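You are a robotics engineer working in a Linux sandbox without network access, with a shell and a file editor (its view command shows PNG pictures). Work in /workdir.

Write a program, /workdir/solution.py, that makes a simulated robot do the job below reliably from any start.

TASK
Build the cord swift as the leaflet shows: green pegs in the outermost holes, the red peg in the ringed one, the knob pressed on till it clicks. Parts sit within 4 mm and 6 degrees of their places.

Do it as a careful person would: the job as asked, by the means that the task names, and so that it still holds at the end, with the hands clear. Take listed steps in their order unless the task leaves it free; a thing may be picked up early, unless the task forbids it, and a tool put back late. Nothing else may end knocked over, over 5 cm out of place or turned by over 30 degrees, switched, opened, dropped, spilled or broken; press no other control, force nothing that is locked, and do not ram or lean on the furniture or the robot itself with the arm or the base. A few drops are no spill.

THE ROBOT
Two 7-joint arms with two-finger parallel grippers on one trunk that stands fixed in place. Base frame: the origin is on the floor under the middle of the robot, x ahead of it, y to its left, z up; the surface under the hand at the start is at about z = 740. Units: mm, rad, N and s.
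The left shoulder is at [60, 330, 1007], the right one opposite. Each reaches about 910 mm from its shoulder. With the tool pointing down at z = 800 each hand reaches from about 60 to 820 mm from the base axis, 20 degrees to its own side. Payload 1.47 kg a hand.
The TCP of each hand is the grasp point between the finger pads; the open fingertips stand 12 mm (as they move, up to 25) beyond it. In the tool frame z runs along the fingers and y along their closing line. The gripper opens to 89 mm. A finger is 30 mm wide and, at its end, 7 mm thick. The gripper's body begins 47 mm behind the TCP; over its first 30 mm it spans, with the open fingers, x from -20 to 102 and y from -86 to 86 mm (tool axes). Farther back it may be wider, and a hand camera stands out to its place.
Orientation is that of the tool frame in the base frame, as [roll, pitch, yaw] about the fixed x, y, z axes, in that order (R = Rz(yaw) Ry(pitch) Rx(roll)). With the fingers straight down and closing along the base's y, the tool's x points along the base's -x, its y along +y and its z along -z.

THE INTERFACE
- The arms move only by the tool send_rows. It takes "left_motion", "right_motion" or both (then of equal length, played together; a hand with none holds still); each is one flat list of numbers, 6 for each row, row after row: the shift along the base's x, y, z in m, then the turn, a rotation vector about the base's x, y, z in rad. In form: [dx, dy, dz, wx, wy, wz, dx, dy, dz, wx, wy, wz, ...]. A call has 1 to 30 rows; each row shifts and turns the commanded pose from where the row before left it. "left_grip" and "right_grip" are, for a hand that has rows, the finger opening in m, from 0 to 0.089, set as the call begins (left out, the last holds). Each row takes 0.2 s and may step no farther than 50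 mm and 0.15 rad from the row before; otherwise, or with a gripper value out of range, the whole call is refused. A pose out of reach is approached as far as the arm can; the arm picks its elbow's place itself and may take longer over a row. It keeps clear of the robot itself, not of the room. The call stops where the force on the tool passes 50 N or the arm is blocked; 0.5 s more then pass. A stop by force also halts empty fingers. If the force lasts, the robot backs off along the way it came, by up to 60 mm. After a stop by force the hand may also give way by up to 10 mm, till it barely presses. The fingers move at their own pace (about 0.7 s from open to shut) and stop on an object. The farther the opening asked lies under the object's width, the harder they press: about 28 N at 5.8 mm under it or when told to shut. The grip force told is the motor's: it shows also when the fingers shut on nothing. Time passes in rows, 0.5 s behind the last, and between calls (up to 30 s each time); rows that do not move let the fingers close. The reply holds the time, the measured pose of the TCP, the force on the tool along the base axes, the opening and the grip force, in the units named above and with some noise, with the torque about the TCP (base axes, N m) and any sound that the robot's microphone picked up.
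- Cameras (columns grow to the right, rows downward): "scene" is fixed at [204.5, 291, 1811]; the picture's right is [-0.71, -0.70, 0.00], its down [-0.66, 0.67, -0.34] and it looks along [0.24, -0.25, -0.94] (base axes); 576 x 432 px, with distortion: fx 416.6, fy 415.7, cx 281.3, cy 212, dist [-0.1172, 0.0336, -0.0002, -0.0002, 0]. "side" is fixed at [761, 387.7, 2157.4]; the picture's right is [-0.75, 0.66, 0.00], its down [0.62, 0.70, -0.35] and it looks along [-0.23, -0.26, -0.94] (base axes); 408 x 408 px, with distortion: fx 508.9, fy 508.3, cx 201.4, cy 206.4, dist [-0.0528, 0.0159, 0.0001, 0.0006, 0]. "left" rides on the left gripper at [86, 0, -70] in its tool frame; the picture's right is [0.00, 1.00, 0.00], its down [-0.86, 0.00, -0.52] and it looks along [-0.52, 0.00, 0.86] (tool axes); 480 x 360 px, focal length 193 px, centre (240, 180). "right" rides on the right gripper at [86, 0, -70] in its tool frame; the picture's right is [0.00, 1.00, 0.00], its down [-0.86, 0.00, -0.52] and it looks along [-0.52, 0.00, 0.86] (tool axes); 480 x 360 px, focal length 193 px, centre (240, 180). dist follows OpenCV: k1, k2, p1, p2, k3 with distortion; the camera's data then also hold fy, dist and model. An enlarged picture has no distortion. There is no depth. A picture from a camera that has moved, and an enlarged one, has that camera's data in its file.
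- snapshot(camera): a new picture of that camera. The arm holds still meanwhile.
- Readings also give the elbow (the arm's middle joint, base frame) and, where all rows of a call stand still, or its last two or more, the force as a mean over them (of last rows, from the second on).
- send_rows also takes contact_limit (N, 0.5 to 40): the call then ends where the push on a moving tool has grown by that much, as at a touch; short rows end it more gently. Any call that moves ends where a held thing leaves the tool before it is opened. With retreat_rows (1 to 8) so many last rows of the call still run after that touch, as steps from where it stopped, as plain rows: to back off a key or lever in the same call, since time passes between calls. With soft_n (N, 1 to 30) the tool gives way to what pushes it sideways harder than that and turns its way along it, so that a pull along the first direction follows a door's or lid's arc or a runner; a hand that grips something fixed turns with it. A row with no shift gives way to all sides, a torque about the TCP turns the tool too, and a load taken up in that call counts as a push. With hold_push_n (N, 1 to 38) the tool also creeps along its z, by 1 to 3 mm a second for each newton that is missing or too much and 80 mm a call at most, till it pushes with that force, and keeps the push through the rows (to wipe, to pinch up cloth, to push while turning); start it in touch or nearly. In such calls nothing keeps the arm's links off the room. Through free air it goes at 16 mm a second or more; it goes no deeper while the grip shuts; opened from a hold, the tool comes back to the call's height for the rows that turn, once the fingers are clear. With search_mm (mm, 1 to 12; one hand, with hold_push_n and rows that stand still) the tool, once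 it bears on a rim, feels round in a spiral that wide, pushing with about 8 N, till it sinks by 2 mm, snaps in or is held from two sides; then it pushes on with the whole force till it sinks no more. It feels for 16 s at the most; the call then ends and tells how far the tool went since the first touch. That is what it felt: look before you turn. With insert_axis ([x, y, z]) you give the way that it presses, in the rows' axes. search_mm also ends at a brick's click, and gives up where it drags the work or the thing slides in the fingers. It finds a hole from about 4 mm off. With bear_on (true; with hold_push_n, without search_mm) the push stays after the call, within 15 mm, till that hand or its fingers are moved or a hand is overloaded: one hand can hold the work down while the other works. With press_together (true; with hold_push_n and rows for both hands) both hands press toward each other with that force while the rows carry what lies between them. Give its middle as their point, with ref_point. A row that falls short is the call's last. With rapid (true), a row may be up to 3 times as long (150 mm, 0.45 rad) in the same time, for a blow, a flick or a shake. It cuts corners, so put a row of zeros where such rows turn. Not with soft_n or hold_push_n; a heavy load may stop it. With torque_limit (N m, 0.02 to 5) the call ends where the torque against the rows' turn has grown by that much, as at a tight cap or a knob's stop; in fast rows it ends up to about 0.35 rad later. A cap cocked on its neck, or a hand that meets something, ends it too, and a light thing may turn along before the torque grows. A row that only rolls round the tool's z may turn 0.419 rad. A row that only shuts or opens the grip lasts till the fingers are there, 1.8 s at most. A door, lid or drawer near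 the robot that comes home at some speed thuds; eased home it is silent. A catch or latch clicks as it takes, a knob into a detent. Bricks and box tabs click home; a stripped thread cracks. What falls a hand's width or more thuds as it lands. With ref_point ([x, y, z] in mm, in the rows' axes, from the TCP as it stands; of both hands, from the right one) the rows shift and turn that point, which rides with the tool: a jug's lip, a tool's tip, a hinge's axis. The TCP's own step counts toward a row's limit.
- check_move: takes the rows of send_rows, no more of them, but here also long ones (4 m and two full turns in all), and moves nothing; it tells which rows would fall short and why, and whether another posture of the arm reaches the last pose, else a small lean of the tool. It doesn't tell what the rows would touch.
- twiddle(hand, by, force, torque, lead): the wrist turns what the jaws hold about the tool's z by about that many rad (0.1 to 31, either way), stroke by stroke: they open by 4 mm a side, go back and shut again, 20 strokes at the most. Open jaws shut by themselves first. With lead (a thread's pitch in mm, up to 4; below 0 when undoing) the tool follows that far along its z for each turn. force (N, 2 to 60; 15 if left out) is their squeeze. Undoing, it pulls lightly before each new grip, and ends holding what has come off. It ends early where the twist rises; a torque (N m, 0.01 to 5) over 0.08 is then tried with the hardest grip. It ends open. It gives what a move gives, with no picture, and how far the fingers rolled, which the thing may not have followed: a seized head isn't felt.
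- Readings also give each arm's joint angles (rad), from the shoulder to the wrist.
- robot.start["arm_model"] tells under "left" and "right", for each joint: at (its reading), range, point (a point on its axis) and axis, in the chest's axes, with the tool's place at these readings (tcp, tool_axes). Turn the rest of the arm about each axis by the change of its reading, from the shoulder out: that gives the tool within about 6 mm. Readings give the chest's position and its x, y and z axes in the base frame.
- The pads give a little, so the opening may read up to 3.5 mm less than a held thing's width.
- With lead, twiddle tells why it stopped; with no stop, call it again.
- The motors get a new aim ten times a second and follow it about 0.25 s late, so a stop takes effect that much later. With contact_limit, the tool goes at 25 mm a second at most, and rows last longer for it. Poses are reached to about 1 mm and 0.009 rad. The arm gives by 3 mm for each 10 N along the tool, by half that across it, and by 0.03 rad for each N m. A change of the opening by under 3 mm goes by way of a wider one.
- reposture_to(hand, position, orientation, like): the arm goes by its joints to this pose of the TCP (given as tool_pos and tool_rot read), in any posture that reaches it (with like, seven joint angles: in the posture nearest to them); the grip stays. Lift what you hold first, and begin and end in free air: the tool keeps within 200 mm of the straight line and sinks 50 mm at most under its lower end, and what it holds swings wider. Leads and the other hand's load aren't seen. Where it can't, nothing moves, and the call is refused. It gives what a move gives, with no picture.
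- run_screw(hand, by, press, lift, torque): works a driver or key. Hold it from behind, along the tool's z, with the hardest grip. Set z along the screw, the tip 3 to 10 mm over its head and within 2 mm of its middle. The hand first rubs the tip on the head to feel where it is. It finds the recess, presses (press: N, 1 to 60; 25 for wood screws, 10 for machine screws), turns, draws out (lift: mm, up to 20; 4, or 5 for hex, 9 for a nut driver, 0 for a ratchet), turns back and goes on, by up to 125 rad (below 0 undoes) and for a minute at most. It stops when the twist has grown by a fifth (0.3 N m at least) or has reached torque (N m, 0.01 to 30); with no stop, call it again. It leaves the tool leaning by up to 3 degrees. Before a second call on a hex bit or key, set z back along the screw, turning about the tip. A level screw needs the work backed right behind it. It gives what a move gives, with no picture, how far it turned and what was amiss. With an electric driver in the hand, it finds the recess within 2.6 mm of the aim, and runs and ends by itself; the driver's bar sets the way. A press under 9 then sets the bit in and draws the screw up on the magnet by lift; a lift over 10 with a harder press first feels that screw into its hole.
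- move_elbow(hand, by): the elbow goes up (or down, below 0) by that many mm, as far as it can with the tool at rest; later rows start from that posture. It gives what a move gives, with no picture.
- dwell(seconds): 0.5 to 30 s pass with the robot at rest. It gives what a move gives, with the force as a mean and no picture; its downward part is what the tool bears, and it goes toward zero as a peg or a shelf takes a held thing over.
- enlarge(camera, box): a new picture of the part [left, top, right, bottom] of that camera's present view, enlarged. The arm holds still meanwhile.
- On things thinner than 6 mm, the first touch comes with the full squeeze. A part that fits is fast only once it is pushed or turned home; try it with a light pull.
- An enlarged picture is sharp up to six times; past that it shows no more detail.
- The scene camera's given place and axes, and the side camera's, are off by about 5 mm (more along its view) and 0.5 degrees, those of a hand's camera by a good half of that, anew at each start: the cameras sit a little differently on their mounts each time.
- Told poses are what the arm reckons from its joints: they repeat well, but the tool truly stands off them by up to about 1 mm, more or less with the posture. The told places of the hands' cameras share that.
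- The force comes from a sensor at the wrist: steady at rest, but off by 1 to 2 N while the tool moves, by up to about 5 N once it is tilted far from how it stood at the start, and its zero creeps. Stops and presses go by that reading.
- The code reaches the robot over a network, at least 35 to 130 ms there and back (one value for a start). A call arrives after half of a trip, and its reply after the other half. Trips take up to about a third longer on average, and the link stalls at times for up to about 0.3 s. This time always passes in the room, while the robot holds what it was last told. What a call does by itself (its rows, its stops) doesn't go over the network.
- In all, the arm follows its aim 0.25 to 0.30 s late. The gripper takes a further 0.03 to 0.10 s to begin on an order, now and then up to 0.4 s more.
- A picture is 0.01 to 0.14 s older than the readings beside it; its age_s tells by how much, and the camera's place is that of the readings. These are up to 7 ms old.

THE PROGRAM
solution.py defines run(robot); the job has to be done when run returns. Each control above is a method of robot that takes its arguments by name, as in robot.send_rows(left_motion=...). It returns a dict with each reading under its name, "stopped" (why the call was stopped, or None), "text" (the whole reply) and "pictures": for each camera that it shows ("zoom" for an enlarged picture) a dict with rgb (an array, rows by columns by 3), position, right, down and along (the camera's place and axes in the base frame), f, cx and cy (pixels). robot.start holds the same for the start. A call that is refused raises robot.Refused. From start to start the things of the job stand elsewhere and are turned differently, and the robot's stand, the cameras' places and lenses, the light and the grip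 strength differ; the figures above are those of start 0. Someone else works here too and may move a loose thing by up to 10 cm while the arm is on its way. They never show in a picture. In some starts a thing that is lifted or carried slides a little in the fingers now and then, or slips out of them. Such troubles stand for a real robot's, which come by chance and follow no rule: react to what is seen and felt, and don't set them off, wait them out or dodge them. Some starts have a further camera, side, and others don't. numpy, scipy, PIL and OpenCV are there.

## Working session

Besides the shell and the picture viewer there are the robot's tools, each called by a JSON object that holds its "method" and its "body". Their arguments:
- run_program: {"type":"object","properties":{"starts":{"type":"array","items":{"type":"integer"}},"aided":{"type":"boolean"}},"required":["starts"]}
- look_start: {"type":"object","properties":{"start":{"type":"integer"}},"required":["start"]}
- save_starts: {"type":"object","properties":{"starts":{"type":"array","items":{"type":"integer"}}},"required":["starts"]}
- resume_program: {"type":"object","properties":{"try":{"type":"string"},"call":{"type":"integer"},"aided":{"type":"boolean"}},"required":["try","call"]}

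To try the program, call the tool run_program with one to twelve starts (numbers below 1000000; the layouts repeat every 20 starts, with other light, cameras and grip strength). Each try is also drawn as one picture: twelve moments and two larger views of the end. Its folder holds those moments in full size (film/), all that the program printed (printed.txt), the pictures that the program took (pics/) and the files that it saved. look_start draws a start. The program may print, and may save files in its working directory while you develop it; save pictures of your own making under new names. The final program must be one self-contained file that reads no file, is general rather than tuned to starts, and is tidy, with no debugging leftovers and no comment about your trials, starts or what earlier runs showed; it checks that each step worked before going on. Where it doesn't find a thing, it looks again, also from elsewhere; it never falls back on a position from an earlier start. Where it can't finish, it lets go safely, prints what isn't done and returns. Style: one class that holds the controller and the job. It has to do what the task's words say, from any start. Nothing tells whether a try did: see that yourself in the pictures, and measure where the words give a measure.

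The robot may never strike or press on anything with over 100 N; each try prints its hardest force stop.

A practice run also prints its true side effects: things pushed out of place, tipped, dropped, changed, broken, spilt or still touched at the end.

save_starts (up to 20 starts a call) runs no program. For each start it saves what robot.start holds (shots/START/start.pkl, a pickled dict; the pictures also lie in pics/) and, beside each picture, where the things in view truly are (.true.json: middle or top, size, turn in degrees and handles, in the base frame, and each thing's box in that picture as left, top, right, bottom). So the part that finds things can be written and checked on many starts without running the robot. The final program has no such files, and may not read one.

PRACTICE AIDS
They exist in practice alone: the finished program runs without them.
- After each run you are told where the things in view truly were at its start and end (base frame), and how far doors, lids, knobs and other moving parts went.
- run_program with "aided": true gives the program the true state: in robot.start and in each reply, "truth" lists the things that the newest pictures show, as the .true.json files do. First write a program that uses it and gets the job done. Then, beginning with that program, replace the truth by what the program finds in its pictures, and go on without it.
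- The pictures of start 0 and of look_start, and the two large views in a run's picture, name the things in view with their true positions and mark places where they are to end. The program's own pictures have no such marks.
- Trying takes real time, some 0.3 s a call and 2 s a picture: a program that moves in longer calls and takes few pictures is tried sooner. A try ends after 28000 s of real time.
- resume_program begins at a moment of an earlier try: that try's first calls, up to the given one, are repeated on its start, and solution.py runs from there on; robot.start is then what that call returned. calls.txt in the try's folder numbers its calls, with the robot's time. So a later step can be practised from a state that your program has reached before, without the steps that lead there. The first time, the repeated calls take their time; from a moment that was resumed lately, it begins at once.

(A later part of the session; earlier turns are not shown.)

```bash
cd /workdir && cat part4.py
```

```text
# ---------------------------------------------------------------- the controller and the job

class SwiftBuilder:
    """Finds the parts with the hand cameras, plans where to build, and puts the swift together step by step.
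    A step that goes wrong raises RuntimeError; the table is then surveyed again and the step tried anew."""

    def __init__(self, robot):
        self.robot = robot
        self.state = robot.start
        self.mount = {hand: np.eye(4) for hand in SIDE}
        self.table = None
        self.site = None
        self.pose = {}
        self.built = []
        self.held = None

    # ------------------------------------------------------------ moving

    def tool(self, hand):
        pose = frame(self.state[f"{hand}_tool_pos"])
        pose[:3, :3] = Rotation.from_euler("xyz", self.state[f"{hand}_tool_rot"]).as_matrix()
        return pose

    def width(self, hand):
        return self.state[f"{hand}_width"]

    def send(self, hand, path, grip=None, **options):
        """Plays tool poses from where the tool stands; tells whether it got to the last one."""
        if grip is not None:
            options[f"{hand}_grip"] = grip / 1000
        poses = [self.tool(hand), *path]
        rows = [np.r_[(b - a)[:3, 3] / 1000, rotation_between(a, b)] for a, b in zip(poses, path)]
        for first in range(0, len(rows), 30):
            chunk = rows[first:first + 30]
            self.state = self.robot.send_rows(**{f"{hand}_motion": np.ravel(chunk).tolist()}, **options)
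            if self.state["stopped"] or norm((self.tool(hand) - poses[first + len(chunk)])[:3, 3]) > 8:
                return False
        return True

    def move(self, hand, goal, step=35.0, grip=None):
        """Moves straight through free air."""
        for _ in range(3):
            twist = SIDE[hand] * self.state[f"{hand}_joint angles"][6]
            if self.send(hand, line(hand, self.tool(hand), goal, step, twist), grip):
                return
            if "force" in (self.state["stopped"] or "") or norm(self.state[f"{hand}_ft_force"]) > 15:
                break
        raise RuntimeError(f"the {hand} arm did not get where it was sent")

    def feel(self, hand, goal, limit, step=4.0):
        """Moves slowly till the tool meets a force; returns how far it stands over the goal."""
        self.send(hand, line(hand, self.tool(hand), goal, step), contact_limit=limit)
        return (self.tool(hand) - goal)[2, 3]

    def grip(self, hand, width):
        self.send(hand, [self.tool(hand)] * 4, width)

    def travel(self, hand, goal, grip=None):
        """Goes to a pose by the lowest way on which the hand and its load keep well clear of everything."""
        other, = set(SIDE) - {hand}
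        if self.tool(other)[2, 3] < 1000 or SIDE[other] * self.tool(other)[1, 3] < 280:
            self.park(other)
        start = self.tool(hand)
        points = hand_skin(round(max(self.width(hand), grip or 0)))
        if self.held:
            points = np.vstack([points, apply(self.held.pose, SHAPES[self.held.name].skin)])
        obstacles = self.obstacles(self.pose)
        routes = []
        for height in np.arange(min(start[2, 3], goal[2, 3]), 1100, 25):
            a, b = (raised(pose, max(height - pose[2, 3], 0)) for pose in (start, goal))
            hub = [frame((450, 150 * SIDE[hand], max(a[2, 3], b[2, 3])) - pose[:3, 3]) @ pose for pose in (a, b)]
            for stops in ([a, b], [a, *hub, b]):
                path = np.array([a] + [pose for ends in zip(stops, stops[1:]) for pose in line(hand, *ends, 25)])
                if np.isfinite(strain(hand, path, 2.8)).all():
                    routes.append((crowding(apply(path, points), obstacles).sum() + height / 100 + len(stops), stops))
        cost, stops = min(routes, key=lambda route: route[0], default=(np.inf, []))
        if not np.isfinite(cost):
            raise RuntimeError(f"there is no clear way for the {hand} hand")
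        if not np.allclose(start, stops[0]):
            self.move(hand, stops[0], 20)
        for last, stop in zip(stops, [*stops[1:], goal]):
            if not np.allclose(last, stop):
                self.move(hand, stop, grip=grip)

    def park(self, hand):
        """Takes a hand up in front of its shoulder, out of the other's way."""
        goal = tool_pose((430, 320 * SIDE[hand], 1080))
        self.move(hand, raised(self.tool(hand), max(900 - self.tool(hand)[2, 3], 0)))
        self.move(hand, goal, grip=40)

    def unfold(self, hand):
        """Brings an arm from its start to a posture with the camera outward and the elbow over the shoulder."""
        pose, side = self.tool(hand), SIDE[hand]
        if abs(pose[1, 3]) > 400:
            turn = bearing(hand, pose)
            self.move(hand, frame((-50 * np.cos(turn), -50 * np.sin(turn), 20)) @ pose)
            pose = upright(yaw=-turn) @ self.tool(hand)
            pose[:3, 3] = 370, 330 * side, self.tool(hand)[2, 3]
            self.move(hand, pose)
        self.move(hand, tool_pose((400, 290 * side, 1080)))
        self.move(hand, tool_pose((540, 300 * side, 1060)))
        self.state = self.robot.reposture_to(hand=hand, position=[580, 320 * side, 1060], orientation=[np.pi, 0, 0],
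                                             like=[0, 0.1, 0, 1.6, 0, 1.5, 0])

    # ------------------------------------------------------------ seeing

    def look(self, hand, part=None):
        """A view from a hand's camera, or from an enlarged part of it."""
        if part is None:
            picture = self.robot.snapshot(camera=hand)["pictures"][hand]
        else:
            picture = self.robot.enlarge(camera=hand, box=part)["pictures"]["zoom"]
        pose = frame(picture["position"])
        pose[:3, :3] = Rotation.from_matrix(np.c_[picture["right"], picture["down"], picture["along"]]).as_matrix()
        return SimpleNamespace(rgb=np.float32(picture["rgb"]), pose=pose @ self.mount[hand], focal=picture["f"],
                               centre=np.array([picture["cx"], picture["cy"]]) - 0.5, edges={}, colours=None,
                               covers=[(self.tool(hand), gripper_solids(self.width(hand)))])

    def calibrate(self, hand):
        """Finds how a camera really sits on its mount, from where it sees the open fingers."""
        for x, y, tilt in ((560, 300, 0.5), (600, 150, 0.5), (560, 100, 0.75)):
            self.move(hand, tool_pose((x, y * SIDE[hand], 1080), 0, tilt), grip=OPEN)
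            self.grip(hand, OPEN)
            views = [self.look(hand, part) for part in ([80, 190, 200, 280], [280, 190, 400, 280])]
            tool = seen = self.tool(hand)
            for view in views:
                view.covers = [(tool, [box((-20, 20), (36 * s, 64 * s), (-60, -20)) for s in (1, -1)])]
            basis = tool @ frame((86, 0, -70), (0, -0.8, 0)) @ frame((0, 0, 100))
            for sigma in ((4, 4, 6, 1e-4, 1e-4, 1e-4), (1, 1, 1, 0.005, 0.005, 0.005)):
                seen, share = fit_outline(open_fingers(), seen, basis, sigma, views, [])
            if share > 0.7:
                self.mount[hand] = self.mount[hand] @ inv(views[0].pose) @ tool @ inv(seen) @ views[0].pose
                return
        raise RuntimeError(f"the {hand} camera could not be calibrated")

    def covers(self, without=()):
        return [(pose, SHAPES[name].solids) for name, pose in self.pose.items()
                if name not in without and name != "leaflet"]

    def survey(self):
        """Looks over the whole table with both hands, and finds what lies there."""
        views = []
        for hand, side in SIDE.items():
            for x, y, tilt in ((430, 320, 0), (560, 300, 0.6), (540, 50, 0.25)):
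                self.move(hand, tool_pose((x, y * side, 1080), 0, tilt), grip=OPEN)
                views.append(self.look(hand))
            self.park(hand)
        self.find_all(views)

    def find_all(self, views):
        top = cv2.morphologyEx(np.uint8(from_above(views, "table", TABLE) > 0.5), cv2.MORPH_OPEN, np.ones((5, 5)))
        _, labels, stats, _ = cv2.connectedComponentsWithStats(top)
        middle, size, angle = cv2.minAreaRect(np.float32(CELLS[labels == 1 + np.argmax(stats[1:, 4])]))
        quarters = round(angle / 90)
        self.table = SimpleNamespace(pose=upright(*middle, TABLE, np.radians(angle - 90 * quarters)),
                                     size=np.roll(size, quarters))
        unclaimed = footprint(self.table.pose, self.table.size, 0)
        self.pose = {name: self.pose[name] for name in self.built}
        strip = from_above(views, "white", TABLE + 4) * np.roll(top, 15, axis=0) * unclaimed
        (front, score), = patches(strip, (420, 15 * CELL), False, 1)
        if score > 0.3:
            self.pose["leaflet"] = front @ upright(yaw=-np.pi / 2 * np.sign(heading(front))) @ upright(74)
        for name in ("pale foot", "dark foot", "pale arm", "dark arm", "block", "spacer", "collar", "knob"):
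            for known, pose in self.pose.items():
                unclaimed &= ~footprint(pose, SHAPES[known].size, 3)
            if name not in self.built:
                self.find(name, views, unclaimed)
        if "dark arm" in self.pose and "dark arm" not in self.built:
            self.turn_toward("dark arm", views, "red", 80, 20)
        if "block" in self.pose:
            self.turn_toward("block", views, "green", -120, 90)
            for name, x in IN_BLOCK.items():
                self.pose.setdefault(name, self.pose["block"] @ upright(x, 0, 8))

    def find(self, name, views, unclaimed):
        """Finds a thing by its colour and size, then by its outline."""
        form = SHAPES[name]
        evidence = from_above(views, form.colour, TABLE + form.size[2] / 2) * unclaimed
        best = 0.1
        for pose, score in patches(evidence, form.size, form.is_round, 2):
            if score > 0.3:
                pose, share = fit_outline(form, pose, pose, (3, 3, 0.5, 1e-4, 1e-4, 0.02), views, self.covers([name]))
                if score * share**2 > best:
                    best, self.pose[name] = score * share**2, pose

    def turn_toward(self, name, views, colour, x, height):
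        """Turns a thing's frame end for end if the colour shows at -x rather than at x."""
        evidence = from_above(views, colour, TABLE + height)
        ends = [self.pose[name] @ upright(yaw=yaw) for yaw in (0, np.pi)]
        self.pose[name] = max(ends, key=lambda pose: evidence[footprint(pose @ upright(x, 0), (0, 0), 12)].sum())

    # ------------------------------------------------------------ planning

    def obstacles(self, poses, without=None):
        """The things at these poses, the table's top, and walls along its far edge and its sides."""
        x, y = self.table.size / 2
        room = [box((-2000, 2000), (-2000, 2000), (-1, 0)), box((x + 20, 2000), (-2000, 2000), (0, 2000)),
                box((-2000, 2000), (y + 3, 2000), (0, 2000)), box((-2000, 2000), (-2000, -y - 3), (0, 2000))]
        return np.array([obstacle(box_faces(solid), self.table.pose) for solid in room]
                        + [obstacle(SHAPES[name].faces, pose) for name, pose in poses.items() if name != without])

    def goals(self, site):
        """Where every part is to be, going by the parts that are on already."""
        goals = {"site": site}
        for name, step in STEPS.items():
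            goals[name] = self.pose[name] if name in self.built else goals[step.support] @ step.place
        del goals["site"]
        return goals

    def choose_grasp(self, name, scene, goal):
        obstacles = self.obstacles(scene, without=name)
        return best_grasp(name, grasp_costs(name, scene[name], obstacles), grasp_costs(name, goal, obstacles))

    def elbow_room(self, name, poses, goals):
        """How far a loose part at these poses lies from all that is built before its turn."""
        planes = [obstacle(SHAPES[part].faces, goal) for part, goal in before(name, goals).items()]
        return clearances(apply(poses, rim(name)), planes).min(-1) if planes else np.full(poses.shape[:-2], np.inf)

    def on_table(self, points):
        """How far inside the table's edges each set of points stays."""
        return (self.table.size / 2 - np.abs(apply(inv(self.table.pose), points)[..., :2])).min((-1, -2))

    def loose(self):
        return [name for name in STEPS if name not in self.built and name not in IN_BLOCK and name in self.pose]

    def choose_site(self):
        """The place to build at which the fewest parts are in the way and every step is in easy reach."""
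        sites = np.vstack([[self.pose["pale foot"]], spots(self.table, 20, np.arange(0, np.pi, np.pi / 12))])
        local = self.goals(upright())
        holes = apply(sites, np.array([local[name][:3, 3] for name in GREEN_PEGS]))
        spans = {hand: norm((sites[:, :3, 3] - SHOULDER[hand])[:, :2], axis=-1) for hand in SIDE}
        peg_hand = min(SIDE, key=lambda hand: norm(self.pose["block"][:3, 3] - SHOULDER[hand]))
        farthest = norm((holes - SHOULDER[peg_hand])[..., :2], axis=-1).max(1)
        keep = (np.maximum(*spans.values()) < 760) & (farthest < 800)
        costs = (sum(np.maximum(span - 600, 0) ** 2 for span in spans.values()) + np.maximum(farthest - 680, 0) ** 2)
        costs = costs / 5000 + 1.5 * (np.arange(len(sites)) > 0)
        sites, costs = sites[keep], costs[keep]
        feet, arms = (apply(sites, np.vstack([apply(local[f"{colour} {kind}"], rim(f"{colour} {kind}"))
                                              for colour in ("pale", "dark")])) for kind in ("foot", "arm"))
        fixed = self.obstacles({name: self.pose[name] for name in ("leaflet", "block") if name in self.pose})[1:]
        gaps = [self.on_table(feet), clearances(arms, fixed).min(1)]
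        costs += sum(np.where(gap < 20, np.inf, np.maximum(60 - gap, 0) ** 2 / 800) for gap in gaps)
        room = {name: self.elbow_room(name, inv(sites) @ self.pose[name], local) for name in self.loose()}
        for name, gap in room.items():
            costs += np.where(gap < ROOM, 4 if SHAPES[name].is_round else 6, np.maximum(50 - gap, 0) ** 2 / 500)
        best = (np.inf, None)
        for i in np.argsort(costs)[:25]:
            if costs[i] < best[0]:
                cost = costs[i] + self.rehearse(sites[i], [name for name, gap in room.items() if gap[i] < ROOM])
                best = min(best, (cost, sites[i]), key=lambda entry: entry[0])
        if best[1] is None:
            raise RuntimeError("there is no room to build")
        self.site = best[1]

    def rehearse(self, site, in_the_way):
        """What the grasps of all steps would cost at a site."""
        scene = {name: pose for name, pose in self.pose.items() if name not in in_the_way}
        total = 0.0
        for name, goal in self.goals(site).items():
            if name in scene and not np.allclose(scene[name], goal):
                grasp = self.choose_grasp(name, scene, goal)
                total += 0.3 * grasp.cost if grasp else np.inf if name in IN_BLOCK else 8
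            scene[name] = goal
        return total

    def free_spot(self, name):
        """A place near by where a part is out of the way, and from which it can be put on the swift."""
        form, goals = SHAPES[name], self.goals(self.site)
        turns = [0] if form.is_round else np.arange(0, np.pi, np.pi / 12)
        places = spots(self.table, 20, turns)
        points = apply(places, rim(name))
        others = clearances(points, self.obstacles(self.pose, without=name)[1:]).min(1)
        gap = np.minimum.reduce([others, self.elbow_room(name, places, goals) - 10, self.on_table(points) + 10])
        far = np.min([norm((places[:, :3, 3] - shoulder)[:, :2], axis=-1) for shoulder in SHOULDER.values()], axis=0)
        costs = (np.where(gap < 22, np.inf, np.maximum(60 - gap, 0) ** 2 / 300) + np.maximum(far - 620, 0) ** 2 / 3000
                 + norm((places - self.pose[name])[:, :3, 3], axis=-1) / 200)
        for i in np.argsort(costs)[:min(np.isfinite(costs).sum(), 150)]:
            if self.choose_grasp(name, self.pose, places[i]) and self.choose_grasp(
                    name, {**self.pose, **before(name, goals), name: places[i]}, goals[name]):
                return places[i]
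        raise RuntimeError(f"there is no free place for the {name}")

    # ------------------------------------------------------------ looking closely

    def refit(self, name, views, sigma):
        """Fits a part's pose anew; tells whether the part is there."""
        pose, share = fit_outline(SHAPES[name], self.pose[name], self.pose[name], sigma, views, self.covers([name]))
        if share > 0.45:
            self.pose[name] = pose
        return share > 0.45

    def track(self, support, views):
        """Fits the feet or the arms anew, as one cross and then the support alone; the rest moves along."""
        cross = [name for name in self.built if name.split()[-1] == support.split()[-1]]
        was = self.pose[support]
        local = {name: inv(was) @ self.pose[name] for name in cross}
        form = shape([apply(local[name], solid) for name in cross for solid in SHAPES[name].solids],
                     holes=[hole for name in cross for hole in apply(local[name], np.array(SHAPES[name].holes))])
        pose, share = fit_outline(form, was, was, (4, 4, 1, 1e-4, 1e-4, 0.03), views, self.covers(cross))
        if share < 0.45:
            raise RuntimeError(f"the {support} is not where it was")
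        for name in self.built:
            turns = name in cross or self.built.index(name) > self.built.index(support)
            self.pose[name] = (pose @ inv(was) if turns else frame((pose - was)[:3, 3])) @ self.pose[name]
        self.refit(support, views, (0.7, 0.7, 0.3, 1e-4, 1e-4, 0.008))

    def check_hold(self):
        hand, name = self.held.hand, self.held.name
        if abs(self.width(hand) - self.held.width) > 3.5:
            self.held = None
            raise RuntimeError(f"the {name} is not in the fingers")

    def look_at_load(self):
        """Finds how the held part sits in the fingers; returns the views, in which it now counts as a cover."""
        self.check_hold()
        hand, form = self.held.hand, SHAPES[self.held.name]
        views, tool = [self.look(hand)], self.tool(hand)
        pose, share = fit_outline(form, tool @ self.held.pose, tool @ frame((0, 0, 12)),
                                  (2, 0.3, 2, 0.004, 0.03, 0.004), views, [])
        if share > 0.45:
            self.held.pose = inv(tool) @ pose
        for view in views:
            view.covers.append((tool @ self.held.pose, form.solids))
        return views

    # ------------------------------------------------------------ handling

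    def take(self, name, grasp):
        hand, form = grasp.hand, SHAPES[name]
        self.travel(hand, raised(self.pose[name] @ grasp.take, HOVER), form.size[1] + SLACK)
        lean = 0.012 if name in IN_BLOCK else 1e-4
        if not self.refit(name, [self.look(hand)], (3, 3, 0.7, lean, lean, 1e-4 if form.is_round else 0.02)):
            raise RuntimeError(f"the {name} is not where it was")
        part = self.pose[name]
        goal = part @ grasp.take
        goal[:3, :3] = (upright(yaw=heading(part)) @ grasp.take)[:3, :3]
        self.move(hand, raised(goal, 45))
        for height in (8, 0):
            if self.feel(hand, raised(goal, height), 5) > 3:
                raise RuntimeError(f"the fingers met something over the {name}")
        self.grip(hand, 0)
        self.held = SimpleNamespace(hand=hand, name=name, pose=inv(grasp.take), width=form.size[1])
        self.check_hold()
        del self.pose[name]
        self.move(hand, raised(self.tool(hand), HOVER), 10)
        self.check_hold()

    def leave(self, name, grasp, spot=None):
        """Sets the held part down at a spot on the table, or else at its place on the swift."""
        hand, step = grasp.hand, STEPS[name]
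        lead = step.lead if spot is None else 0

        def goal(height=0.0):
            place = self.goals(self.site)[name] if spot is None else spot
            return raised(place @ grasp.leave @ inv(grasp.take) @ inv(self.held.pose), height)

        for _ in range(3):
            self.travel(hand, goal(lead + 30))
            views = self.look_at_load()
            if spot is None:
                self.track(step.support, views)
            self.move(hand, goal(lead + 12))
            for height in (lead + 6, lead + 1.5):
                self.feel(hand, goal(height), 8)
            short = self.feel(hand, goal(-10), 8) - 10
            self.check_hold()
            if short < 2.5:
                break
            self.move(hand, raised(self.tool(hand), lead + 10 - short), 10)
        else:
            raise RuntimeError(f"the {name} does not go on")
        self.let_go()
        self.refit(name, [self.look(hand)], (1.5, 1.5, 1.5, 1e-4, 1e-4, 1e-4 if SHAPES[name].is_round else 0.015))

    def let_go(self):
        hand, name = self.held.hand, self.held.name
        pose = self.tool(hand) @ self.held.pose
        self.pose[name] = upright(*pose[:3, 3], heading(pose))
        self.grip(hand, SHAPES[name].size[1] + SLACK)
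        self.held = None
        self.move(hand, raised(self.tool(hand), HOVER), 12)

    def shift(self, name, spot):
        grasp = self.choose_grasp(name, self.pose, spot)
        if grasp is None:
            raise RuntimeError(f"the {name} cannot be gripped")
        self.take(name, grasp)
        self.leave(name, grasp, spot)

    def advance(self):
        """Puts the next part on, or first moves a part that is in the way or lies where it can't be taken from."""
        name = next(name for name in STEPS if name not in self.built)
        if name not in self.pose:
            raise RuntimeError(f"the {name} was not found")
        if self.site is None:
            self.choose_site()
        goals = self.goals(self.site)
        standing = {part: goals[part] for part in [*self.built, name]}
        for part in self.loose():
            if part != name and self.elbow_room(part, self.pose[part], standing) < ROOM - 6:
                self.shift(part, self.free_spot(part))
                return
        if name == "pale foot":
            if not np.allclose(self.pose[name], self.site):
                self.shift(name, self.site)
        elif grasp := self.choose_grasp(name, self.pose, goals[name]):
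            self.take(name, grasp)
            self.leave(name, grasp)
        else:
            self.shift(name, self.free_spot(name))
            return
        self.built.append(name)

    def run(self):
        for hand in SIDE:
            self.unfold(hand)
            self.calibrate(hand)
            self.park(hand)
        self.survey()
        while len(self.built) < len(STEPS):
            self.advance()
        for hand in SIDE:
            self.park(hand)


def run(robot):
    SwiftBuilder(robot).run()
```

```bash
cd /workdir && cat dev.py mk.sh off.py t5.py
```

```text
# ======================= DEV =======================
import pickle, time, traceback
np.set_printoptions(precision=2, suppress=True, linewidth=220)
LOG=open('log.txt','w'); FITS=[]; VIEWS=[]
def log(*a): print(*a,file=LOG,flush=True)
NAMES={'pale swift foot':'pale foot','dark swift foot':'dark foot','pale swift arm':'pale arm','dark swift arm':'dark arm','white spacer':'spacer','brass collar':'collar','steel axle':'axle','yellow ball knob':'knob','short red peg':'red peg','peg block':'block','long green peg':'green'}
_fit=fit_outline
def fit_outline(form,pose,basis,sigma,views,covers,*a,**k):
    t=time.process_time(); r=_fit(form,pose,basis,sigma,views,covers,*a,**k); Q,q=r[:2]
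    name=next((n for n,f in SHAPES.items() if f is form),'other')
    D=inv(basis)@Q@inv(pose)@basis
    log(f'    fit#{len(FITS)} {name} q={q:.2f} d={D[:3,3]} r={np.degrees(Rotation.from_matrix(D[:3,:3]).as_rotvec())} at={Q[:3,3]} yaw={np.degrees(heading(Q)):.1f} t={time.process_time()-t:.1f}')
    FITS.append(dict(name=name,form=form,pose=pose,basis=basis,sigma=sigma,views=[(v.id,list(v.covers)) for v in views],covers=covers,out=Q,share=q))
    return r
class Spy:
    def __init__(s,robot): s.r=robot; s.n=0; s.start=robot.start; s.Refused=robot.Refused; s.truth=None
    def __getattr__(s,name):
        def call(**k):
            r=getattr(s.r,name)(**k); s.n+=1
            if 'truth' in r: s.truth=r['truth']
            extra=[l for l in r['text'].split('\n') if l and not l.startswith(('clock','left','right','chest','truth','stopped in','picture','camera'))] if name not in('snapshot','enlarge') else []
            if extra: log('    TEXT',s.n,extra)
            return r
        return call
class Dev(SwiftBuilder):
    def st(s,h): return f"#{s.robot.n} t={s.state['clock']} {h[0]} p={s.tool(h)[:3,3]} F={np.array(s.state[h+'_ft_force'])} w={s.width(h)}"
    def look(s,h,part=None):
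        v=super().look(h,part); v.id=len(VIEWS)
        VIEWS.append(dict(rgb=v.rgb.astype('u1'),pose=v.pose,focal=v.focal,centre=v.centre,covers=list(v.covers),call=s.robot.n,truth=s.robot.truth,hand=h))
        n=getattr(s,'now',None)
        if s.robot.truth and n:
            for t in s.robot.truth:
                if NAMES.get(t['name'],'?') in n and (n[0]!='g' or norm(np.array(t['centre'][:2])-s.tool(h)[:2,3])<20): log('    truth',t['name'],t['centre'],t['yaw'],t['tilt'],t['foot_top_z'])
        return v
    def send(s,h,path,grip=None,**k):
        ok=super().send(h,path,grip,**k); e=s.tool(h)-path[-1]; el=np.array(s.state[h+'_elbow'])-SHOULDER[h]; b=bearing(h,s.tool(h))
        side=-el[0]*np.sin(b)+el[1]*np.cos(b)
        if k or not ok or grip==0 or abs(side)>70: log('  ',s.st(h),k,f'e={e[:3,3]} r={np.degrees(rotation_between(path[-1],s.tool(h)))}','' if ok else 'STOP '+str(s.state['stopped'])[:70],f'ELBOW {side:.0f} {s.state[h+"_elbow"]}' if abs(side)>70 else '')
        return ok
    def take(s,n,g):
        s.now=n; log('TAKE',n,s.st(g.hand),f'cost {g.cost:.1f} tilt {np.arccos(min(1,-g.take[2,2])):.2f} at {g.take[:3,3]}'); return super().take(n,g)
    def leave(s,n,*a,**k):
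        log('LEAVE',n,f'#{s.robot.n}'); return super().leave(n,*a,**k)
    def survey(s,*a,**k):
        s.now=None; log('SURVEY',f'#{s.robot.n}'); r=super().survey(*a,**k); log('  missing',[n for n in SHAPES if n not in s.pose]); return r
    def advance(s):
        try: return super().advance()
        except Exception as e: log('TROUBLE',repr(e),f'#{s.robot.n}'); print('trouble:',repr(e),f'#{s.robot.n}'); raise
def run(robot):
    B=Dev(Spy(robot)); t=time.time()
    try: B.run()
    except Exception: log(traceback.format_exc()); print(traceback.format_exc()[-300:])
    finally:
        log('END',B.built,round(time.time()-t),round(time.process_time()))
        pickle.dump((VIEWS,FITS),open('fits.pkl','wb'))
cd /workdir; cat part1.py part2.py part3.py part4.py > g.py; cat g.py dev.py > solution.py
# offline helpers: load survey views with calibration
import pickle,glob,sys,numpy as np,cv2
from types import SimpleNamespace
from scipy.spatial.transform import Rotation
from lay import things
def told(p):
    T=np.eye(4); R=np.c_[p['right'],p['down'],p['along']]; T[:3,:3]=Rotation.from_matrix(R).as_matrix(); T[:3,3]=p['position']; return T
def tool(st,h):
    T=np.eye(4);T[:3,3]=st[h+'_tool_pos']; T[:3,:3]=Rotation.from_euler('xyz',st[h+'_tool_rot']).as_matrix(); return T
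def mkview(G,e,fix=np.eye(4)):
    p=e['pic']; T=tool(e['state'],e['hand'])
    return SimpleNamespace(rgb=p['rgb'].astype('f4'),pose=told(p)@fix,focal=p['f'],centre=np.array([p['cx'],p['cy']])-.5,edges={},colours=None,covers=[(T,G.gripper_solids(e['state'][e['hand']+'_width']))],tool=T)
def calib(G,E):
    V=[mkview(G,e) for e in E]; T=V[0].tool
    for v in V: v.covers=[]
    B=T@G.frame((86,0,-70))@G.frame(turn=(0,-.8,0))@G.frame((0,0,100))
    Q=T
    for sg in ([4,4,5,1e-4,1e-4,1e-4],[1,1,1,.005,.005,.005]):
        Q,q=G.fit_outline(G.open_fingers(),Q,B,sg,V,[(T,[G.box((-20,20),(s*36,s*64),(-60,-20)) for s in(1,-1)])])
    C=V[0].pose
    return G.inv(C)@T@G.inv(Q)@C,q
def logs(s): return pickle.load(open((glob.glob(f'runs/008_start{s}/log.pkl')+glob.glob(f'runs/010_start{s}/log.pkl'))[0],'rb'))
def survey(G,s):
    L=logs(s)
    try: F=pickle.load(open(f'v/fix{s}.pkl','rb'))
    except Exception:
        F={}
        for h in('left','right'):
            F[h],q=calib(G,[e for e in L if e['hand']==h and e['tag'][0]=='f']); print(s,h,round(q,2),F[h][:3,3].round(1))
        pickle.dump(F,open(f'v/fix{s}.pkl','wb'))
    return [mkview(G,e,F[e['hand']]) for e in L if e['tag'][0]=='s']
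NAMES={'pale swift foot':'pale foot','dark swift foot':'dark foot','pale swift arm':'pale arm','dark swift arm':'dark arm','white spacer':'spacer','brass collar':'collar','steel axle':'axle','yellow ball knob':'knob','short red peg':'red peg','peg block':'block','cord swift leaflet':'leaflet'}
def truth(G,s):
    out={};k=0
    for t in sorted(things(s),key=lambda t:t.get('centre',[0])[0]):
        if t['name']=='long green peg': k+=1; n=f'green peg {k}'
        elif t['name'] in NAMES: n=NAMES[t['name']]
        else: continue
        out[n]=G.upright(*t['centre'][:2],t['foot_top_z'][0],np.radians(t['yaw']+(90 if n=='leaflet' else 0)))
    return out
def draw(G,view,items,k=2,gamma=.7,covers=[]):
    im=cv2.resize((255*(view.rgb[:,:,::-1]/255)**gamma).astype('u1'),None,fx=k,fy=k,interpolation=cv2.INTER_CUBIC)
    for form,pose,*c in items:
        P,n,rim=G.outline(view,form,pose,c[0] if c else covers)
        for u in G.project(view,P)[0]:
            cv2.circle(im,tuple(np.round(((u+.5)*k-.5)*8).astype(int)),7,(255,0,255),-1,cv2.LINE_AA,3)
    return im
def sheet(t,n,fn='v/a.png',size=None):
    if size: t=[cv2.resize(x,size,interpolation=cv2.INTER_AREA) for x in t]
    t=list(t)+[np.zeros_like(t[0])]*(-len(t)%n)
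    cv2.imwrite(fn,np.vstack([np.hstack(t[i:i+n]) for i in range(0,len(t),n)]))
# planner dry run
import g as G,time
from g import *; from off import *
COL={'pale':(120,190,230),'dark':(40,60,110),'white':(200,200,200),'green':(0,160,0),'red':(0,0,255),'yellow':(0,200,255),'wood':(100,150,180),None:(90,90,90)}
def P(p): return np.c_[200-p[:,1]*.3,330-p[:,0]*.3].round().astype('i4')
def show(im,poses,fill=True):
    for n,T in sorted(poses.items(),key=lambda t:t[1][2,3]):
        q=cv2.convexHull(P(apply(T,np.vstack(SHAPES[n].solids))))
        cv2.fillPoly(im,[q],COL[SHAPES[n].colour]) if fill else cv2.polylines(im,[q],True,(255,0,255) if fill is False else (255,0,0))
class Dry(SwiftBuilder):
    def tool(s,h): return s.T[h].copy()
    def width(s,h): return s.W[h]
    def move(s,h,goal,step=35,grip=None): s.T[h]=goal; s.W[h]=grip or s.W[h]; s.n+=1; s.top=max(s.top,goal[2,3] if s.held else 0)
    def feel(s,h,goal,*a): s.T[h]=goal; return 0
    def grip(s,h,w): s.W[h]=w or s.w
    def look(s,h): return None
    def refit(s,*a): return True
    def track(s,*a): pass
    def look_at_load(s): return []
    def take(s,n,g):
        s.w=SHAPES[n].size[1]; s.top=0; super().take(n,g); s.out+=f" {n[0]}{n.split()[-1][:2]}:{g.hand[0]}{g.cost:.0f}/t{np.arccos(-g.take[2,2]):.2f}".replace('0.','.').replace('/t.00','')
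    def let_go(s):
        s.T[s.held.hand]=raised(s.T[s.held.hand],10); super().let_go()
    def shift(s,n,spot):
        s.out+=' MOVE'; super().shift(n,spot)
        if n!='pale foot': show(s.im,{n:spot},0)
for s in map(int,sys.argv[1:]):
    t0=time.time()
    B=Dry.__new__(Dry); B.T={h:tool_pose((430,320*k,1080)) for h,k in SIDE.items()}; B.W={h:40 for h in SIDE}; B.n=0; B.out='';B.top=0
    SwiftBuilder.__init__(B,SimpleNamespace(start={})); B.table,B.pose=pickle.load(open(f'v/scene{s}.pkl','rb'))
    B.im=im=np.full((290,400,3),255,'u1'); x,y=B.table.size/2
    cv2.polylines(im,[cv2.convexHull(P(apply(B.table.pose,box((-x,x),(-y,y),(0,)))))],True,(0,0,0)); show(im,B.pose); cv2.putText(im,str(s),(5,20),0,.7,(0,0,0),2)
    try:
        B.choose_site(); t1=time.time()-t0
        for k in range(22):
            if len(B.built)<13: B.advance()
    except RuntimeError as e: B.out+=' FAIL '+str(e)
    if B.site is not None: show(im,B.goals(B.site),False)
    print(s,round(t1),round(time.time()-t0),B.out); cv2.imwrite(f'v/p{s}.png',im)
```

```bash
cd /workdir && ls runs runs/012_start5 && cut -c1-200 runs/012_start5/log.txt | tail -62; cat runs/012_start5/printed.txt | tail
```

```text
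runs:
002_start1
003_start0
004_start0
005_start0
006_start1
007_start1
008_start0
008_start13
008_start16
008_start19
008_start5
008_start6
008_start7
008_start8
009_start1
010_start1
010_start10
010_start11
010_start12
010_start14
010_start15
010_start17
010_start18
010_start2
010_start3
010_start4
010_start9
011_start15
012_start5

runs/012_start5:
calls.txt
film
film.png
fits.pkl
log.txt
pics
printed.txt
solution.py
    truth dark swift foot [487.0, 215.0, 754.0] 5.0 0 [740.0, 768.0]
    fit#22 dark foot q=0.96 d=[ 2.38 -0.15  0.5 ] r=[-0.    0.    0.05] at=[490.95 214.55 741.01] yaw=4.6 t=0.1
   #56 t=94.8 r p=[435.5 210.3 775.9] F=[-0.2  0.4 -0.8] w=52.8 {'contact_limit': 5} e=[ 0.36  0.27 -1.  ] r=[-0.04  0.23 -0.11]  
   #57 t=95.8 r p=[435.1 210.3 769.5] F=[0.1 0.5 0. ] w=52.8 {'contact_limit': 5} e=[-0.04  0.27  0.6 ] r=[ 0.22 -0.15 -0.05]  
   #58 t=97.6 r p=[434.9 209.8 769.1] F=[0.3 0.4 0.4] w=40.0 {} e=[-0.2 -0.5 -0.4] r=[-0.11 -0.01 -0.  ]  
LEAVE dark foot #59
   #60 t=102.6 r p=[511.4 -43.1 829.3] F=[ 0.  -0.1 -2. ] w=40.0 {} e=[-0.37  0.92  0.21] r=[-0.13 -0.06 -0.41]  ELBOW -79 [237.1, -311.1, 1245.0]
    truth dark swift foot [525.0, 8.0, 814.0] 75.0 0 [799.0, 828.0]
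    fit#23 dark foot q=0.69 d=[-0.91 -0.06  0.32] r=[ 0.   -0.73  0.1 ] at=[526.2    9.69 800.26] yaw=74.3 t=0.1
    fit#24 other q=0.81 d=[1.63 0.66 0.61] r=[0.   0.   0.07] at=[528.17  10.24 743.82] yaw=-15.1 t=0.0
    fit#25 pale foot q=0.81 d=[0.05 0.01 0.05] r=[0. 0. 0.] at=[528.22  10.24 743.87] yaw=-15.1 t=0.0
   #62 t=103.6 r p=[514.1 -43.5 811.8] F=[-0.1  0.4 -2. ] w=40.0 {} e=[ 0.22 -0.39 -0.29] r=[-0.02  0.11  0.28]  ELBOW -83 [246.2, -311.1, 1239.0]
   #63 t=104.6 r p=[513.9 -42.8 805.8] F=[ 0.1  0.4 -2. ] w=40.0 {'contact_limit': 8} e=[ 0.02  0.31 -0.29] r=[-0.02  0.11  0.28]  ELBOW -84 [249.0, -310.1, 1236.0]
   #64 t=105.6 r p=[514.  -43.1 801.5] F=[ 0.3  0.4 -2.1] w=40.0 {'contact_limit': 8} e=[ 0.12  0.01 -0.09] r=[ 0.51  0.08 -0.29]  ELBOW -85 [249.9, -310.8, 1235.1]
   #65 t=107.7 r p=[514.6 -42.8 781.7] F=[ 0.   0.  -2.4] w=40.0 {'contact_limit': 8} e=[ 0.72  0.31 19.61] r=[ 0.05 -0.52 -0.3 ] STOP stopped in row 8 (right hand): the force on the tool changed by a
   #66 t=108.9 r p=[514.2 -43.6 810.2] F=[ 0.2  0.3 -2.1] w=40.0 {} e=[-0.4  -0.8   0.11] r=[-0.12  0.64  0.01]  ELBOW -82 [246.1, -309.9, 1239.0]
   #67 t=110.0 r p=[513.8 -43.7 835.5] F=[ 0.2  0.  -2.1] w=40.0 {} e=[-0.4 -0.1  0.3] r=[0.03 0.11 0.  ]  ELBOW -77 [234.0, -311.8, 1247.0]
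   #68 t=110.8 r p=[514.5 -43.  835. ] F=[ 0.1  0.2 -2.3] w=40.0 {} e=[ 0.62  0.11 -0.2 ] r=[ 0.15 -0.13  0.28]  ELBOW -78 [233.9, -311.9, 1248.0]
   #69 t=111.8 r p=[513.5 -43.  830.2] F=[ 0.   0.3 -1.9] w=40.0 {} e=[-0.38  0.11  0.11] r=[-0.1  -0.18 -0.18]  ELBOW -78 [236.0, -310.9, 1246.1]
    truth dark swift foot [527.0, 8.0, 817.0] 75.0 2 [799.0, 834.0]
    fit#26 dark foot q=0.74 d=[-2.4  -0.06 -0.07] r=[-0.01  0.97  0.15] at=[527.61   8.18 802.91] yaw=74.6 t=0.1
    fit#27 other q=0.83 d=[ 0.37 -2.02  0.44] r=[ 0.    0.   -0.93] at=[528.04   8.19 744.31] yaw=-16.0 t=0.0
    fit#28 pale foot q=0.83 d=[0.03 0.01 0.03] r=[ 0.  0. -0.] at=[528.07   8.19 744.34] yaw=-16.0 t=0.0
   #71 t=113.0 r p=[514.  -42.2 811.9] F=[ 0.3  0.5 -1.9] w=40.0 {} e=[ 0.36  0.24 -0.59] r=[-0.18 -0.05 -0.02]  ELBOW -79 [246.2, -305.9, 1238.1]
   #72 t=114.2 r p=[513.5 -42.6 806.6] F=[ 0.3  0.4 -2. ] w=40.0 {'contact_limit': 8} e=[-0.14 -0.16  0.11] r=[-0.18 -0.05 -0.02]  ELBOW -80 [248.0, -306.1, 1237.0]
   #73 t=115.2 r p=[513.6 -42.5 802.6] F=[ 0.4  0.4 -2.1] w=40.0 {'contact_limit': 8} e=[-0.04 -0.06  0.61] r=[ 0.35 -0.07  0.09]  ELBOW -81 [248.8, -306.8, 1236.1]
   #74 t=117.3 r p=[513.8 -42.1 782.2] F=[ 0.9  0.4 -1.4] w=40.0 {'contact_limit': 8} e=[ 0.16  0.34 19.71] r=[ 0.27  0.08 -0.02] STOP stopped in row 8 (right hand): the force on the tool changed by a
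   #75 t=118.5 r p=[514.1 -42.3 810.3] F=[-0.1  0.7 -1.9] w=40.0 {} e=[ 0.3  -0.2  -0.19] r=[-0.18 -0.01  0.  ]  ELBOW -79 [246.1, -305.9, 1237.8]
   #76 t=119.8 r p=[513.4 -42.5 835.1] F=[ 0.3  0.4 -1.9] w=40.0 {} e=[-0.7 -0.2 -0.2] r=[-0. -0. -0.]  ELBOW -75 [235.0, -307.9, 1247.0]
   #77 t=120.5 r p=[513.2 -42.4 835.4] F=[ 0.2  0.4 -2.1] w=40.0 {} e=[-0.44  0.04  0.1 ] r=[ 0.12  0.18 -0.02]  ELBOW -75 [235.0, -307.9, 1247.0]
   #78 t=121.4 r p=[513.5 -42.1 830.5] F=[ 0.2  0.4 -1.9] w=40.0 {} e=[-0.14  0.34  0.01] r=[ 0.12  0.18 -0.02]  ELBOW -75 [236.9, -307.0, 1245.0]
    truth dark swift foot [527.0, 9.0, 816.0] 74.0 1 [801.0, 832.0]
    fit#29 dark foot q=0.72 d=[-0.31 -0.26  0.22] r=[-0.02  0.39 -0.13] at=[527.46   8.49 802.55] yaw=74.1 t=0.1
    fit#30 other q=0.80 d=[0.11 0.92 0.44] r=[ 0.    0.   -0.01] at=[528.43   9.05 744.78] yaw=-16.0 t=0.0
    fit#31 pale foot q=0.80 d=[0.03 0.01 0.04] r=[ 0.  0. -0.] at=[528.46   9.05 744.82] yaw=-16.0 t=0.0
   #80 t=122.3 r p=[514.8 -41.1 813.3] F=[ 0.1  0.8 -1.7] w=40.0 {} e=[0.42 0.17 0.12] r=[-0.1  -0.33  0.12]  ELBOW -77 [245.0, -303.8, 1239.0]
   #81 t=123.3 r p=[514.4 -41.5 807. ] F=[ 0.1  0.2 -2. ] w=40.0 {'contact_limit': 8} e=[ 0.02 -0.23 -0.18] r=[-0.13 -0.2   0.12]  ELBOW -79 [247.9, -304.1, 1236.1]
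   #82 t=124.3 r p=[514.1 -41.5 802.7] F=[ 0.3  0.3 -1.9] w=40.0 {'contact_limit': 8} e=[-0.28 -0.23  0.02] r=[0.15 0.15 0.11]  ELBOW -80 [250.0, -303.9, 1234.0]
   #83 t=126.3 r p=[514.7 -41.2 782.4] F=[ 0.2  0.3 -2. ] w=40.0 {'contact_limit': 8} e=[ 0.32  0.07 19.22] r=[-0.09  0.33  0.17] STOP stopped in row 7 (right hand): the force on the tool changed by a
   #84 t=127.5 r p=[514.9 -41.1 811.2] F=[-0.3  0.  -2.2] w=40.0 {} e=[0.2  0.1  0.02] r=[-0.03 -0.11  0.  ]  ELBOW -77 [247.0, -303.0, 1237.1]
TROUBLE RuntimeError('the dark foot does not go on') #84
Traceback (most recent call last):
  File "solution.py", line 1057, in run
    try: B.run()
         ~~~~~^^
  File "solution.py", line 998, in run
    self.advance()
    ~~~~~~~~~~~~^^
  File "solution.py", line 1053, in advance
    try: return super().advance()
                ~~~~~~~~~~~~~~~^^
  File "solution.py", line 985, in advance
    self.leave(name, grasp)
    ~~~~~~~~~~^^^^^^^^^^^^^
  File "solution.py", line 1049, in leave
    log('LEAVE',n,f'#{s.robot.n}'); return super().leave(n,*a,**k)
                                           ~~~~~~~~~~~~~^^^^^^^^^^
  File "solution.py", line 948, in leave
    raise RuntimeError(f"the {name} does not go on")
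RuntimeError: the dark foot does not go on

END ['pale foot'] 165 16
trouble: RuntimeError('the dark foot does not go on') #84
ion.py", line 1049, in leave
    log('LEAVE',n,f'#{s.robot.n}'); return super().leave(n,*a,**k)
                                           ~~~~~~~~~~~~~^^^^^^^^^^
  File "solution.py", line 948, in leave
    raise RuntimeError(f"the {name} does not go on")
RuntimeError: the dark foot does not go on
```

```bash
cd /workdir && python -c "
import json
d=json.load(open('start0/pics/000_scene.true.json'))
for t in (d if isinstance(d,list) else d.get('things',d)): print(t)
" | cut -c1-420
```

```text
Traceback (most recent call last):
  File "<string>", line 3, in <module>
    d=json.load(open('start0/pics/000_scene.true.json'))
                ~~~~^^^^^^^^^^^^^^^^^^^^^^^^^^^^^^^^^^^
FileNotFoundError: [Errno 2] No such file or directory: 'start0/pics/000_scene.true.json'
```

```bash
cd /workdir && cut -c1-200 runs/012_start5/log.txt | grep -v ELBOW | head -52; python -c "
import pickle
V,F=pickle.load(open('runs/012_start5/fits.pkl','rb'))
for t in V[-1]['truth']: print(t)
" | cut -c1-400
```

```text
    fit#0 other q=0.83 d=[-0.01 -0.45  0.76] r=[ 0.  0. -0.] at=[ 558.76  299.35 1078.98] yaw=0.0 t=0.1
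    fit#1 other q=0.99 d=[ 0.31 -0.07  0.33] r=[ 0.2   0.15 -0.34] at=[ 558.98  299.41 1078.54] yaw=0.1 t=0.1
    fit#2 other q=0.99 d=[1.83 1.91 4.8 ] r=[-0. -0.  0.] at=[ 559.92 -301.94 1074.79] yaw=0.4 t=0.1
    fit#3 other q=0.98 d=[ 0.02 -0.04  0.02] r=[-0.12 -0.07  0.11] at=[ 559.92 -301.91 1074.78] yaw=0.4 t=0.1
SURVEY #18
    fit#4 pale foot q=0.75 d=[0.92 1.29 0.72] r=[0.   0.   1.16] at=[ 502.39 -105.78  740.72] yaw=-82.7 t=0.3
    fit#5 pale foot q=0.61 d=[1.85 0.15 0.35] r=[0.   0.   0.98] at=[427.85 323.84 740.35] yaw=-8.8 t=0.1
    fit#6 dark foot q=0.83 d=[2.7  1.25 0.51] r=[ 0.    0.   -1.05] at=[488.57 214.51 740.51] yaw=4.6 t=0.1
    fit#7 dark foot q=0.33 d=[ 7.27 -0.06 -0.04] r=[-0.   -0.   -0.42] at=[ 487.26 -303.52  739.96] yaw=-4.0 t=0.1
    fit#8 pale arm q=0.67 d=[ 1.96 -2.72  0.51] r=[ 0.    0.   -1.09] at=[481.58 315.05 740.51] yaw=-8.6 t=0.1
    fit#9 pale arm q=0.23 d=[ 3.03 -0.74  0.08] r=[-0.   -0.   -0.45] at=[ 594.11 -402.31  740.08] yaw=7.6 t=0.1
    fit#10 dark arm q=0.80 d=[0.7  0.24 0.5 ] r=[-0.    0.    0.15] at=[ 534.71 -305.79  740.5 ] yaw=-3.0 t=0.1
    fit#11 dark arm q=0.29 d=[ 4.69 -1.63  0.1 ] r=[-0.   -0.   -0.17] at=[ 592.87 -375.96  740.1 ] yaw=7.9 t=0.1
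    fit#12 block q=0.72 d=[0.87 2.03 0.83] r=[0.  0.  0.3] at=[ 564.6  -390.88  740.83] yaw=7.8 t=0.1
    fit#13 spacer q=0.87 d=[ 0.37 -1.52  0.82] r=[ 0. -0. -0.] at=[654.37  61.48 740.82] yaw=-0.0 t=0.1
    fit#14 spacer q=0.14 d=[ 4.41 -1.62  0.15] r=[0. 0. 0.] at=[967.41 -61.62 740.15] yaw=0.0 t=0.1
    fit#15 collar q=0.29 d=[-1.66 -2.09  0.49] r=[ 0.    0.   -0.02] at=[412.34 -83.09 740.49] yaw=-0.0 t=0.1
    fit#16 collar q=0.80 d=[-0.88 -0.29  0.84] r=[ 0.   -0.    0.03] at=[608.12 -93.29 740.84] yaw=0.0 t=0.1
    fit#17 knob q=0.90 d=[-2.77 -1.19  0.96] r=[0. 0. 0.] at=[414.23 -79.19 740.96] yaw=0.0 t=0.1
    fit#18 knob q=0.19 d=[-1.57 -0.37 -0.04] r=[-0. -0.  0.] at=[ 961.43 -309.37  739.96] yaw=0.0 t=0.0
  missing []
TAKE pale foot #34 t=47.1 l p=[ 430.   318.8 1079.9] F=[ 0.   0.5 -0.5] w=39.6 cost 3.7 tilt 0.00 at [ 0.    0.   27.89]
    truth pale swift foot [502.0, -105.0, 754.0] -82.0 0 [740.0, 768.0]
    fit#19 pale foot q=0.93 d=[ 0.91 -0.21  0.94] r=[-0.   -0.    0.23] at=[ 502.3  -106.7   741.67] yaw=-82.4 t=0.1
   #38 t=68.1 l p=[ 502.3 -107.1  778.4] F=[-0.2  0.2  0. ] w=52.4 {'contact_limit': 5} e=[ 0.   -0.4   0.84] r=[ 0.17  0.05 -0.07]  
   #39 t=69.3 l p=[ 503.  -106.9  769.6] F=[-0.1  0.3 -0.4] w=52.4 {'contact_limit': 5} e=[ 0.7  -0.2   0.04] r=[-0.54  0.14 -0.07]  
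   #40 t=70.9 l p=[ 502.9 -107.1  769.7] F=[0.2 0.2 0. ] w=40.0 {} e=[-0.1 -0.2  0.1] r=[ 0.   -0.    0.52]  
LEAVE pale foot #41
    truth pale swift foot [524.0, 12.0, 784.0] -16.0 1 [768.0, 799.0]
    fit#20 pale foot q=0.82 d=[-0.34 -0.43  0.23] r=[-0.02 -0.47  0.15] at=[525.06  11.8  770.78] yaw=-15.6 t=0.1
   #45 t=77.6 l p=[526.1  10.6 774.2] F=[ 0.   0.4 -1.8] w=40.0 {'contact_limit': 8} e=[-0.02  0.08  0.08] r=[ 0.16 -0.09 -0.04]  
   #46 t=78.6 l p=[525.8  10.3 769.7] F=[-0.6  0.6 -1.8] w=40.0 {'contact_limit': 8} e=[-0.32 -0.22  0.08] r=[ 0.16 -0.09 -0.04]  
   #47 t=79.6 l p=[526.   10.2 769.6] F=[ 0.2  0.1 -1.9] w=40.0 {'contact_limit': 8} e=[-0.12 -0.32 11.48] r=[-0.12 -0.02 -0.16] STOP stopped in row 2 (left hand): the force on the tool changed by as 
    truth pale swift foot [524.0, 11.0, 754.0] -15.0 0 [740.0, 768.0]
    fit#21 pale foot q=0.93 d=[ 0.67 -0.43  1.73] r=[-0. -0. -0.] at=[526.42  10.03 743.2 ] yaw=-15.2 t=0.1
TAKE dark foot #50 t=83.0 r p=[ 429.3 -319.7 1080.7] F=[-0.2  0.4 -0.7] w=39.6 cost 4.6 tilt 0.00 at [-56.     0.    27.89]
    truth dark swift foot [487.0, 215.0, 754.0] 5.0 0 [740.0, 768.0]
    fit#22 dark foot q=0.96 d=[ 2.38 -0.15  0.5 ] r=[-0.    0.    0.05] at=[490.95 214.55 741.01] yaw=4.6 t=0.1
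   #56 t=94.8 r p=[435.5 210.3 775.9] F=[-0.2  0.4 -0.8] w=52.8 {'contact_limit': 5} e=[ 0.36  0.27 -1.  ] r=[-0.04  0.23 -0.11]  
   #57 t=95.8 r p=[435.1 210.3 769.5] F=[0.1 0.5 0. ] w=52.8 {'contact_limit': 5} e=[-0.04  0.27  0.6 ] r=[ 0.22 -0.15 -0.05]  
   #58 t=97.6 r p=[434.9 209.8 769.1] F=[0.3 0.4 0.4] w=40.0 {} e=[-0.2 -0.5 -0.4] r=[-0.11 -0.01 -0.  ]  
LEAVE dark foot #59
    truth dark swift foot [525.0, 8.0, 814.0] 75.0 0 [799.0, 828.0]
    fit#23 dark foot q=0.69 d=[-0.91 -0.06  0.32] r=[ 0.   -0.73  0.1 ] at=[526.2    9.69 800.26] yaw=74.3 t=0.1
    fit#24 other q=0.81 d=[1.63 0.66 0.61] r=[0.   0.   0.07] at=[528.17  10.24 743.82] yaw=-15.1 t=0.0
    fit#25 pale foot q=0.81 d=[0.05 0.01 0.05] r=[0. 0. 0.] at=[528.22  10.24 743.87] yaw=-15.1 t=0.0
   #65 t=107.7 r p=[514.6 -42.8 781.7] F=[ 0.   0.  -2.4] w=40.0 {'contact_limit': 8} e=[ 0.72  0.31 19.61] r=[ 0.05 -0.52 -0.3 ] STOP stopped in row 8 (right hand): the force on the tool changed by a
    truth dark swift foot [527.0, 8.0, 817.0] 75.0 2 [799.0, 834.0]
    fit#26 dark foot q=0.74 d=[-2.4  -0.06 -0.07] r=[-0.01  0.97  0.15] at=[527.61   8.18 802.91] yaw=74.6 t=0.1
    fit#27 other q=0.83 d=[ 0.37 -2.02  0.44] r=[ 0.    0.   -0.93] at=[528.04   8.19 744.31] yaw=-16.0 t=0.0
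    fit#28 pale foot q=0.83 d=[0.03 0.01 0.03] r=[ 0.  0. -0.] at=[528.07   8.19 744.34] yaw=-16.0 t=0.0
   #74 t=117.3 r p=[513.8 -42.1 782.2] F=[ 0.9  0.4 -1.4] w=40.0 {'contact_limit': 8} e=[ 0.16  0.34 19.71] r=[ 0.27  0.08 -0.02] STOP stopped in row 8 (right hand): the force on the tool changed by a
{'name': 'pale swift foot', 'centre': [524.0, 10.0, 754.0], 'size': [260.0, 40.0, 28.0], 'yaw': -16.0, 'tilt': 0, 'foot_top_z': [740.0, 768.0]}
{'name': 'dark swift foot', 'centre': [527.0, 9.0, 816.0], 'size': [260.0, 40.0, 28.0], 'yaw': 74.0, 'tilt': 1, 'foot_top_z': [801.0, 832.0]}
{'name': 'white spacer', 'centre': [654.0, 62.0, 750.0], 'size': [50.0, 50.0, 20.0], 'yaw': 74.0, 'tilt': 0, 'foot_top_z': [740.0, 760.0]}
{'name': 'pale swift arm', 'centre': [481.0, 316.0, 750.0], 'size': [360.0, 32.0, 20.0], 'yaw': 171.0, 'tilt': 0, 'foot_top_z': [740.0, 760.0]}
{'name': 'dark swift arm', 'centre': [535.0, -306.0, 750.0], 'size': [360.0, 32.0, 20.0], 'yaw': -3.0, 'tilt': 0, 'foot_top_z': [740.0, 760.0]}
{'name': 'long green peg', 'centre': [445.0, -407.0, 803.0], 'size': [14.0, 14.0, 110.0], 'yaw': -82.0, 'tilt': 0, 'foot_top_z': [748.0, 858.0]}
{'name': 'long green peg', 'centre': [492.0, -400.0, 803.0], 'size': [14.0, 14.0, 110.0], 'yaw': -82.0, 'tilt': 0, 'foot_top_z': [748.0, 858.0]}
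{'name': 'long green peg', 'centre': [587.0, -387.0, 803.0], 'size': [14.0, 14.0, 110.0], 'yaw': -82.0, 'tilt': 0, 'foot_top_z': [748.0, 858.0]}
{'name': 'long green peg', 'centre': [635.0, -381.0, 803.0], 'size': [14.0, 14.0, 110.0], 'yaw': -82.0, 'tilt': 0, 'foot_top_z': [748.0, 858.0]}
{'name': 'short red peg', 'centre': [540.0, -394.0, 778.0], 'size': [14.0, 14.0, 60.0], 'yaw': -82.0, 'tilt': 0, 'foot_top_z': [748.0, 808.0]}
{'name': 'brass collar', 'centre': [608.0, -93.0, 745.0], 'size': [30.0, 30.0, 10.0], 'yaw': 17.0, 'tilt': 0, 'foot_top_z': [740.0, 750.0]}
{'name': 'steel axle', 'centre': [683.0, -374.0, 792.0], 'size': [10.0, 10.0, 87.0], 'yaw': -82.0, 'tilt': 0, 'foot_top_z': [748.0, 835.0]}
{'name': 'yellow ball knob', 'centre': [414.0, -79.0, 754.0], 'size': [32.0, 32.0, 27.0], 'yaw': 7.0, 'tilt': 0, 'foot_top_z': [740.0, 767.0]}
{'name': 'cord swift leaflet', 'centre': [852.0, -112.0, 873.0], 'size': [420.0, 193.0, 265.0], 'yaw': -89.0, 'tilt': 0, 'foot_top_z': [740.0, 1005.0]}
{'name': 'peg block', 'centre': [564.0, -391.0, 754.0], 'size': [288.0, 50.0, 28.0], 'yaw': 8.0, 'tilt': 0, 'foot_top_z': [740.0, 768.0]}
```

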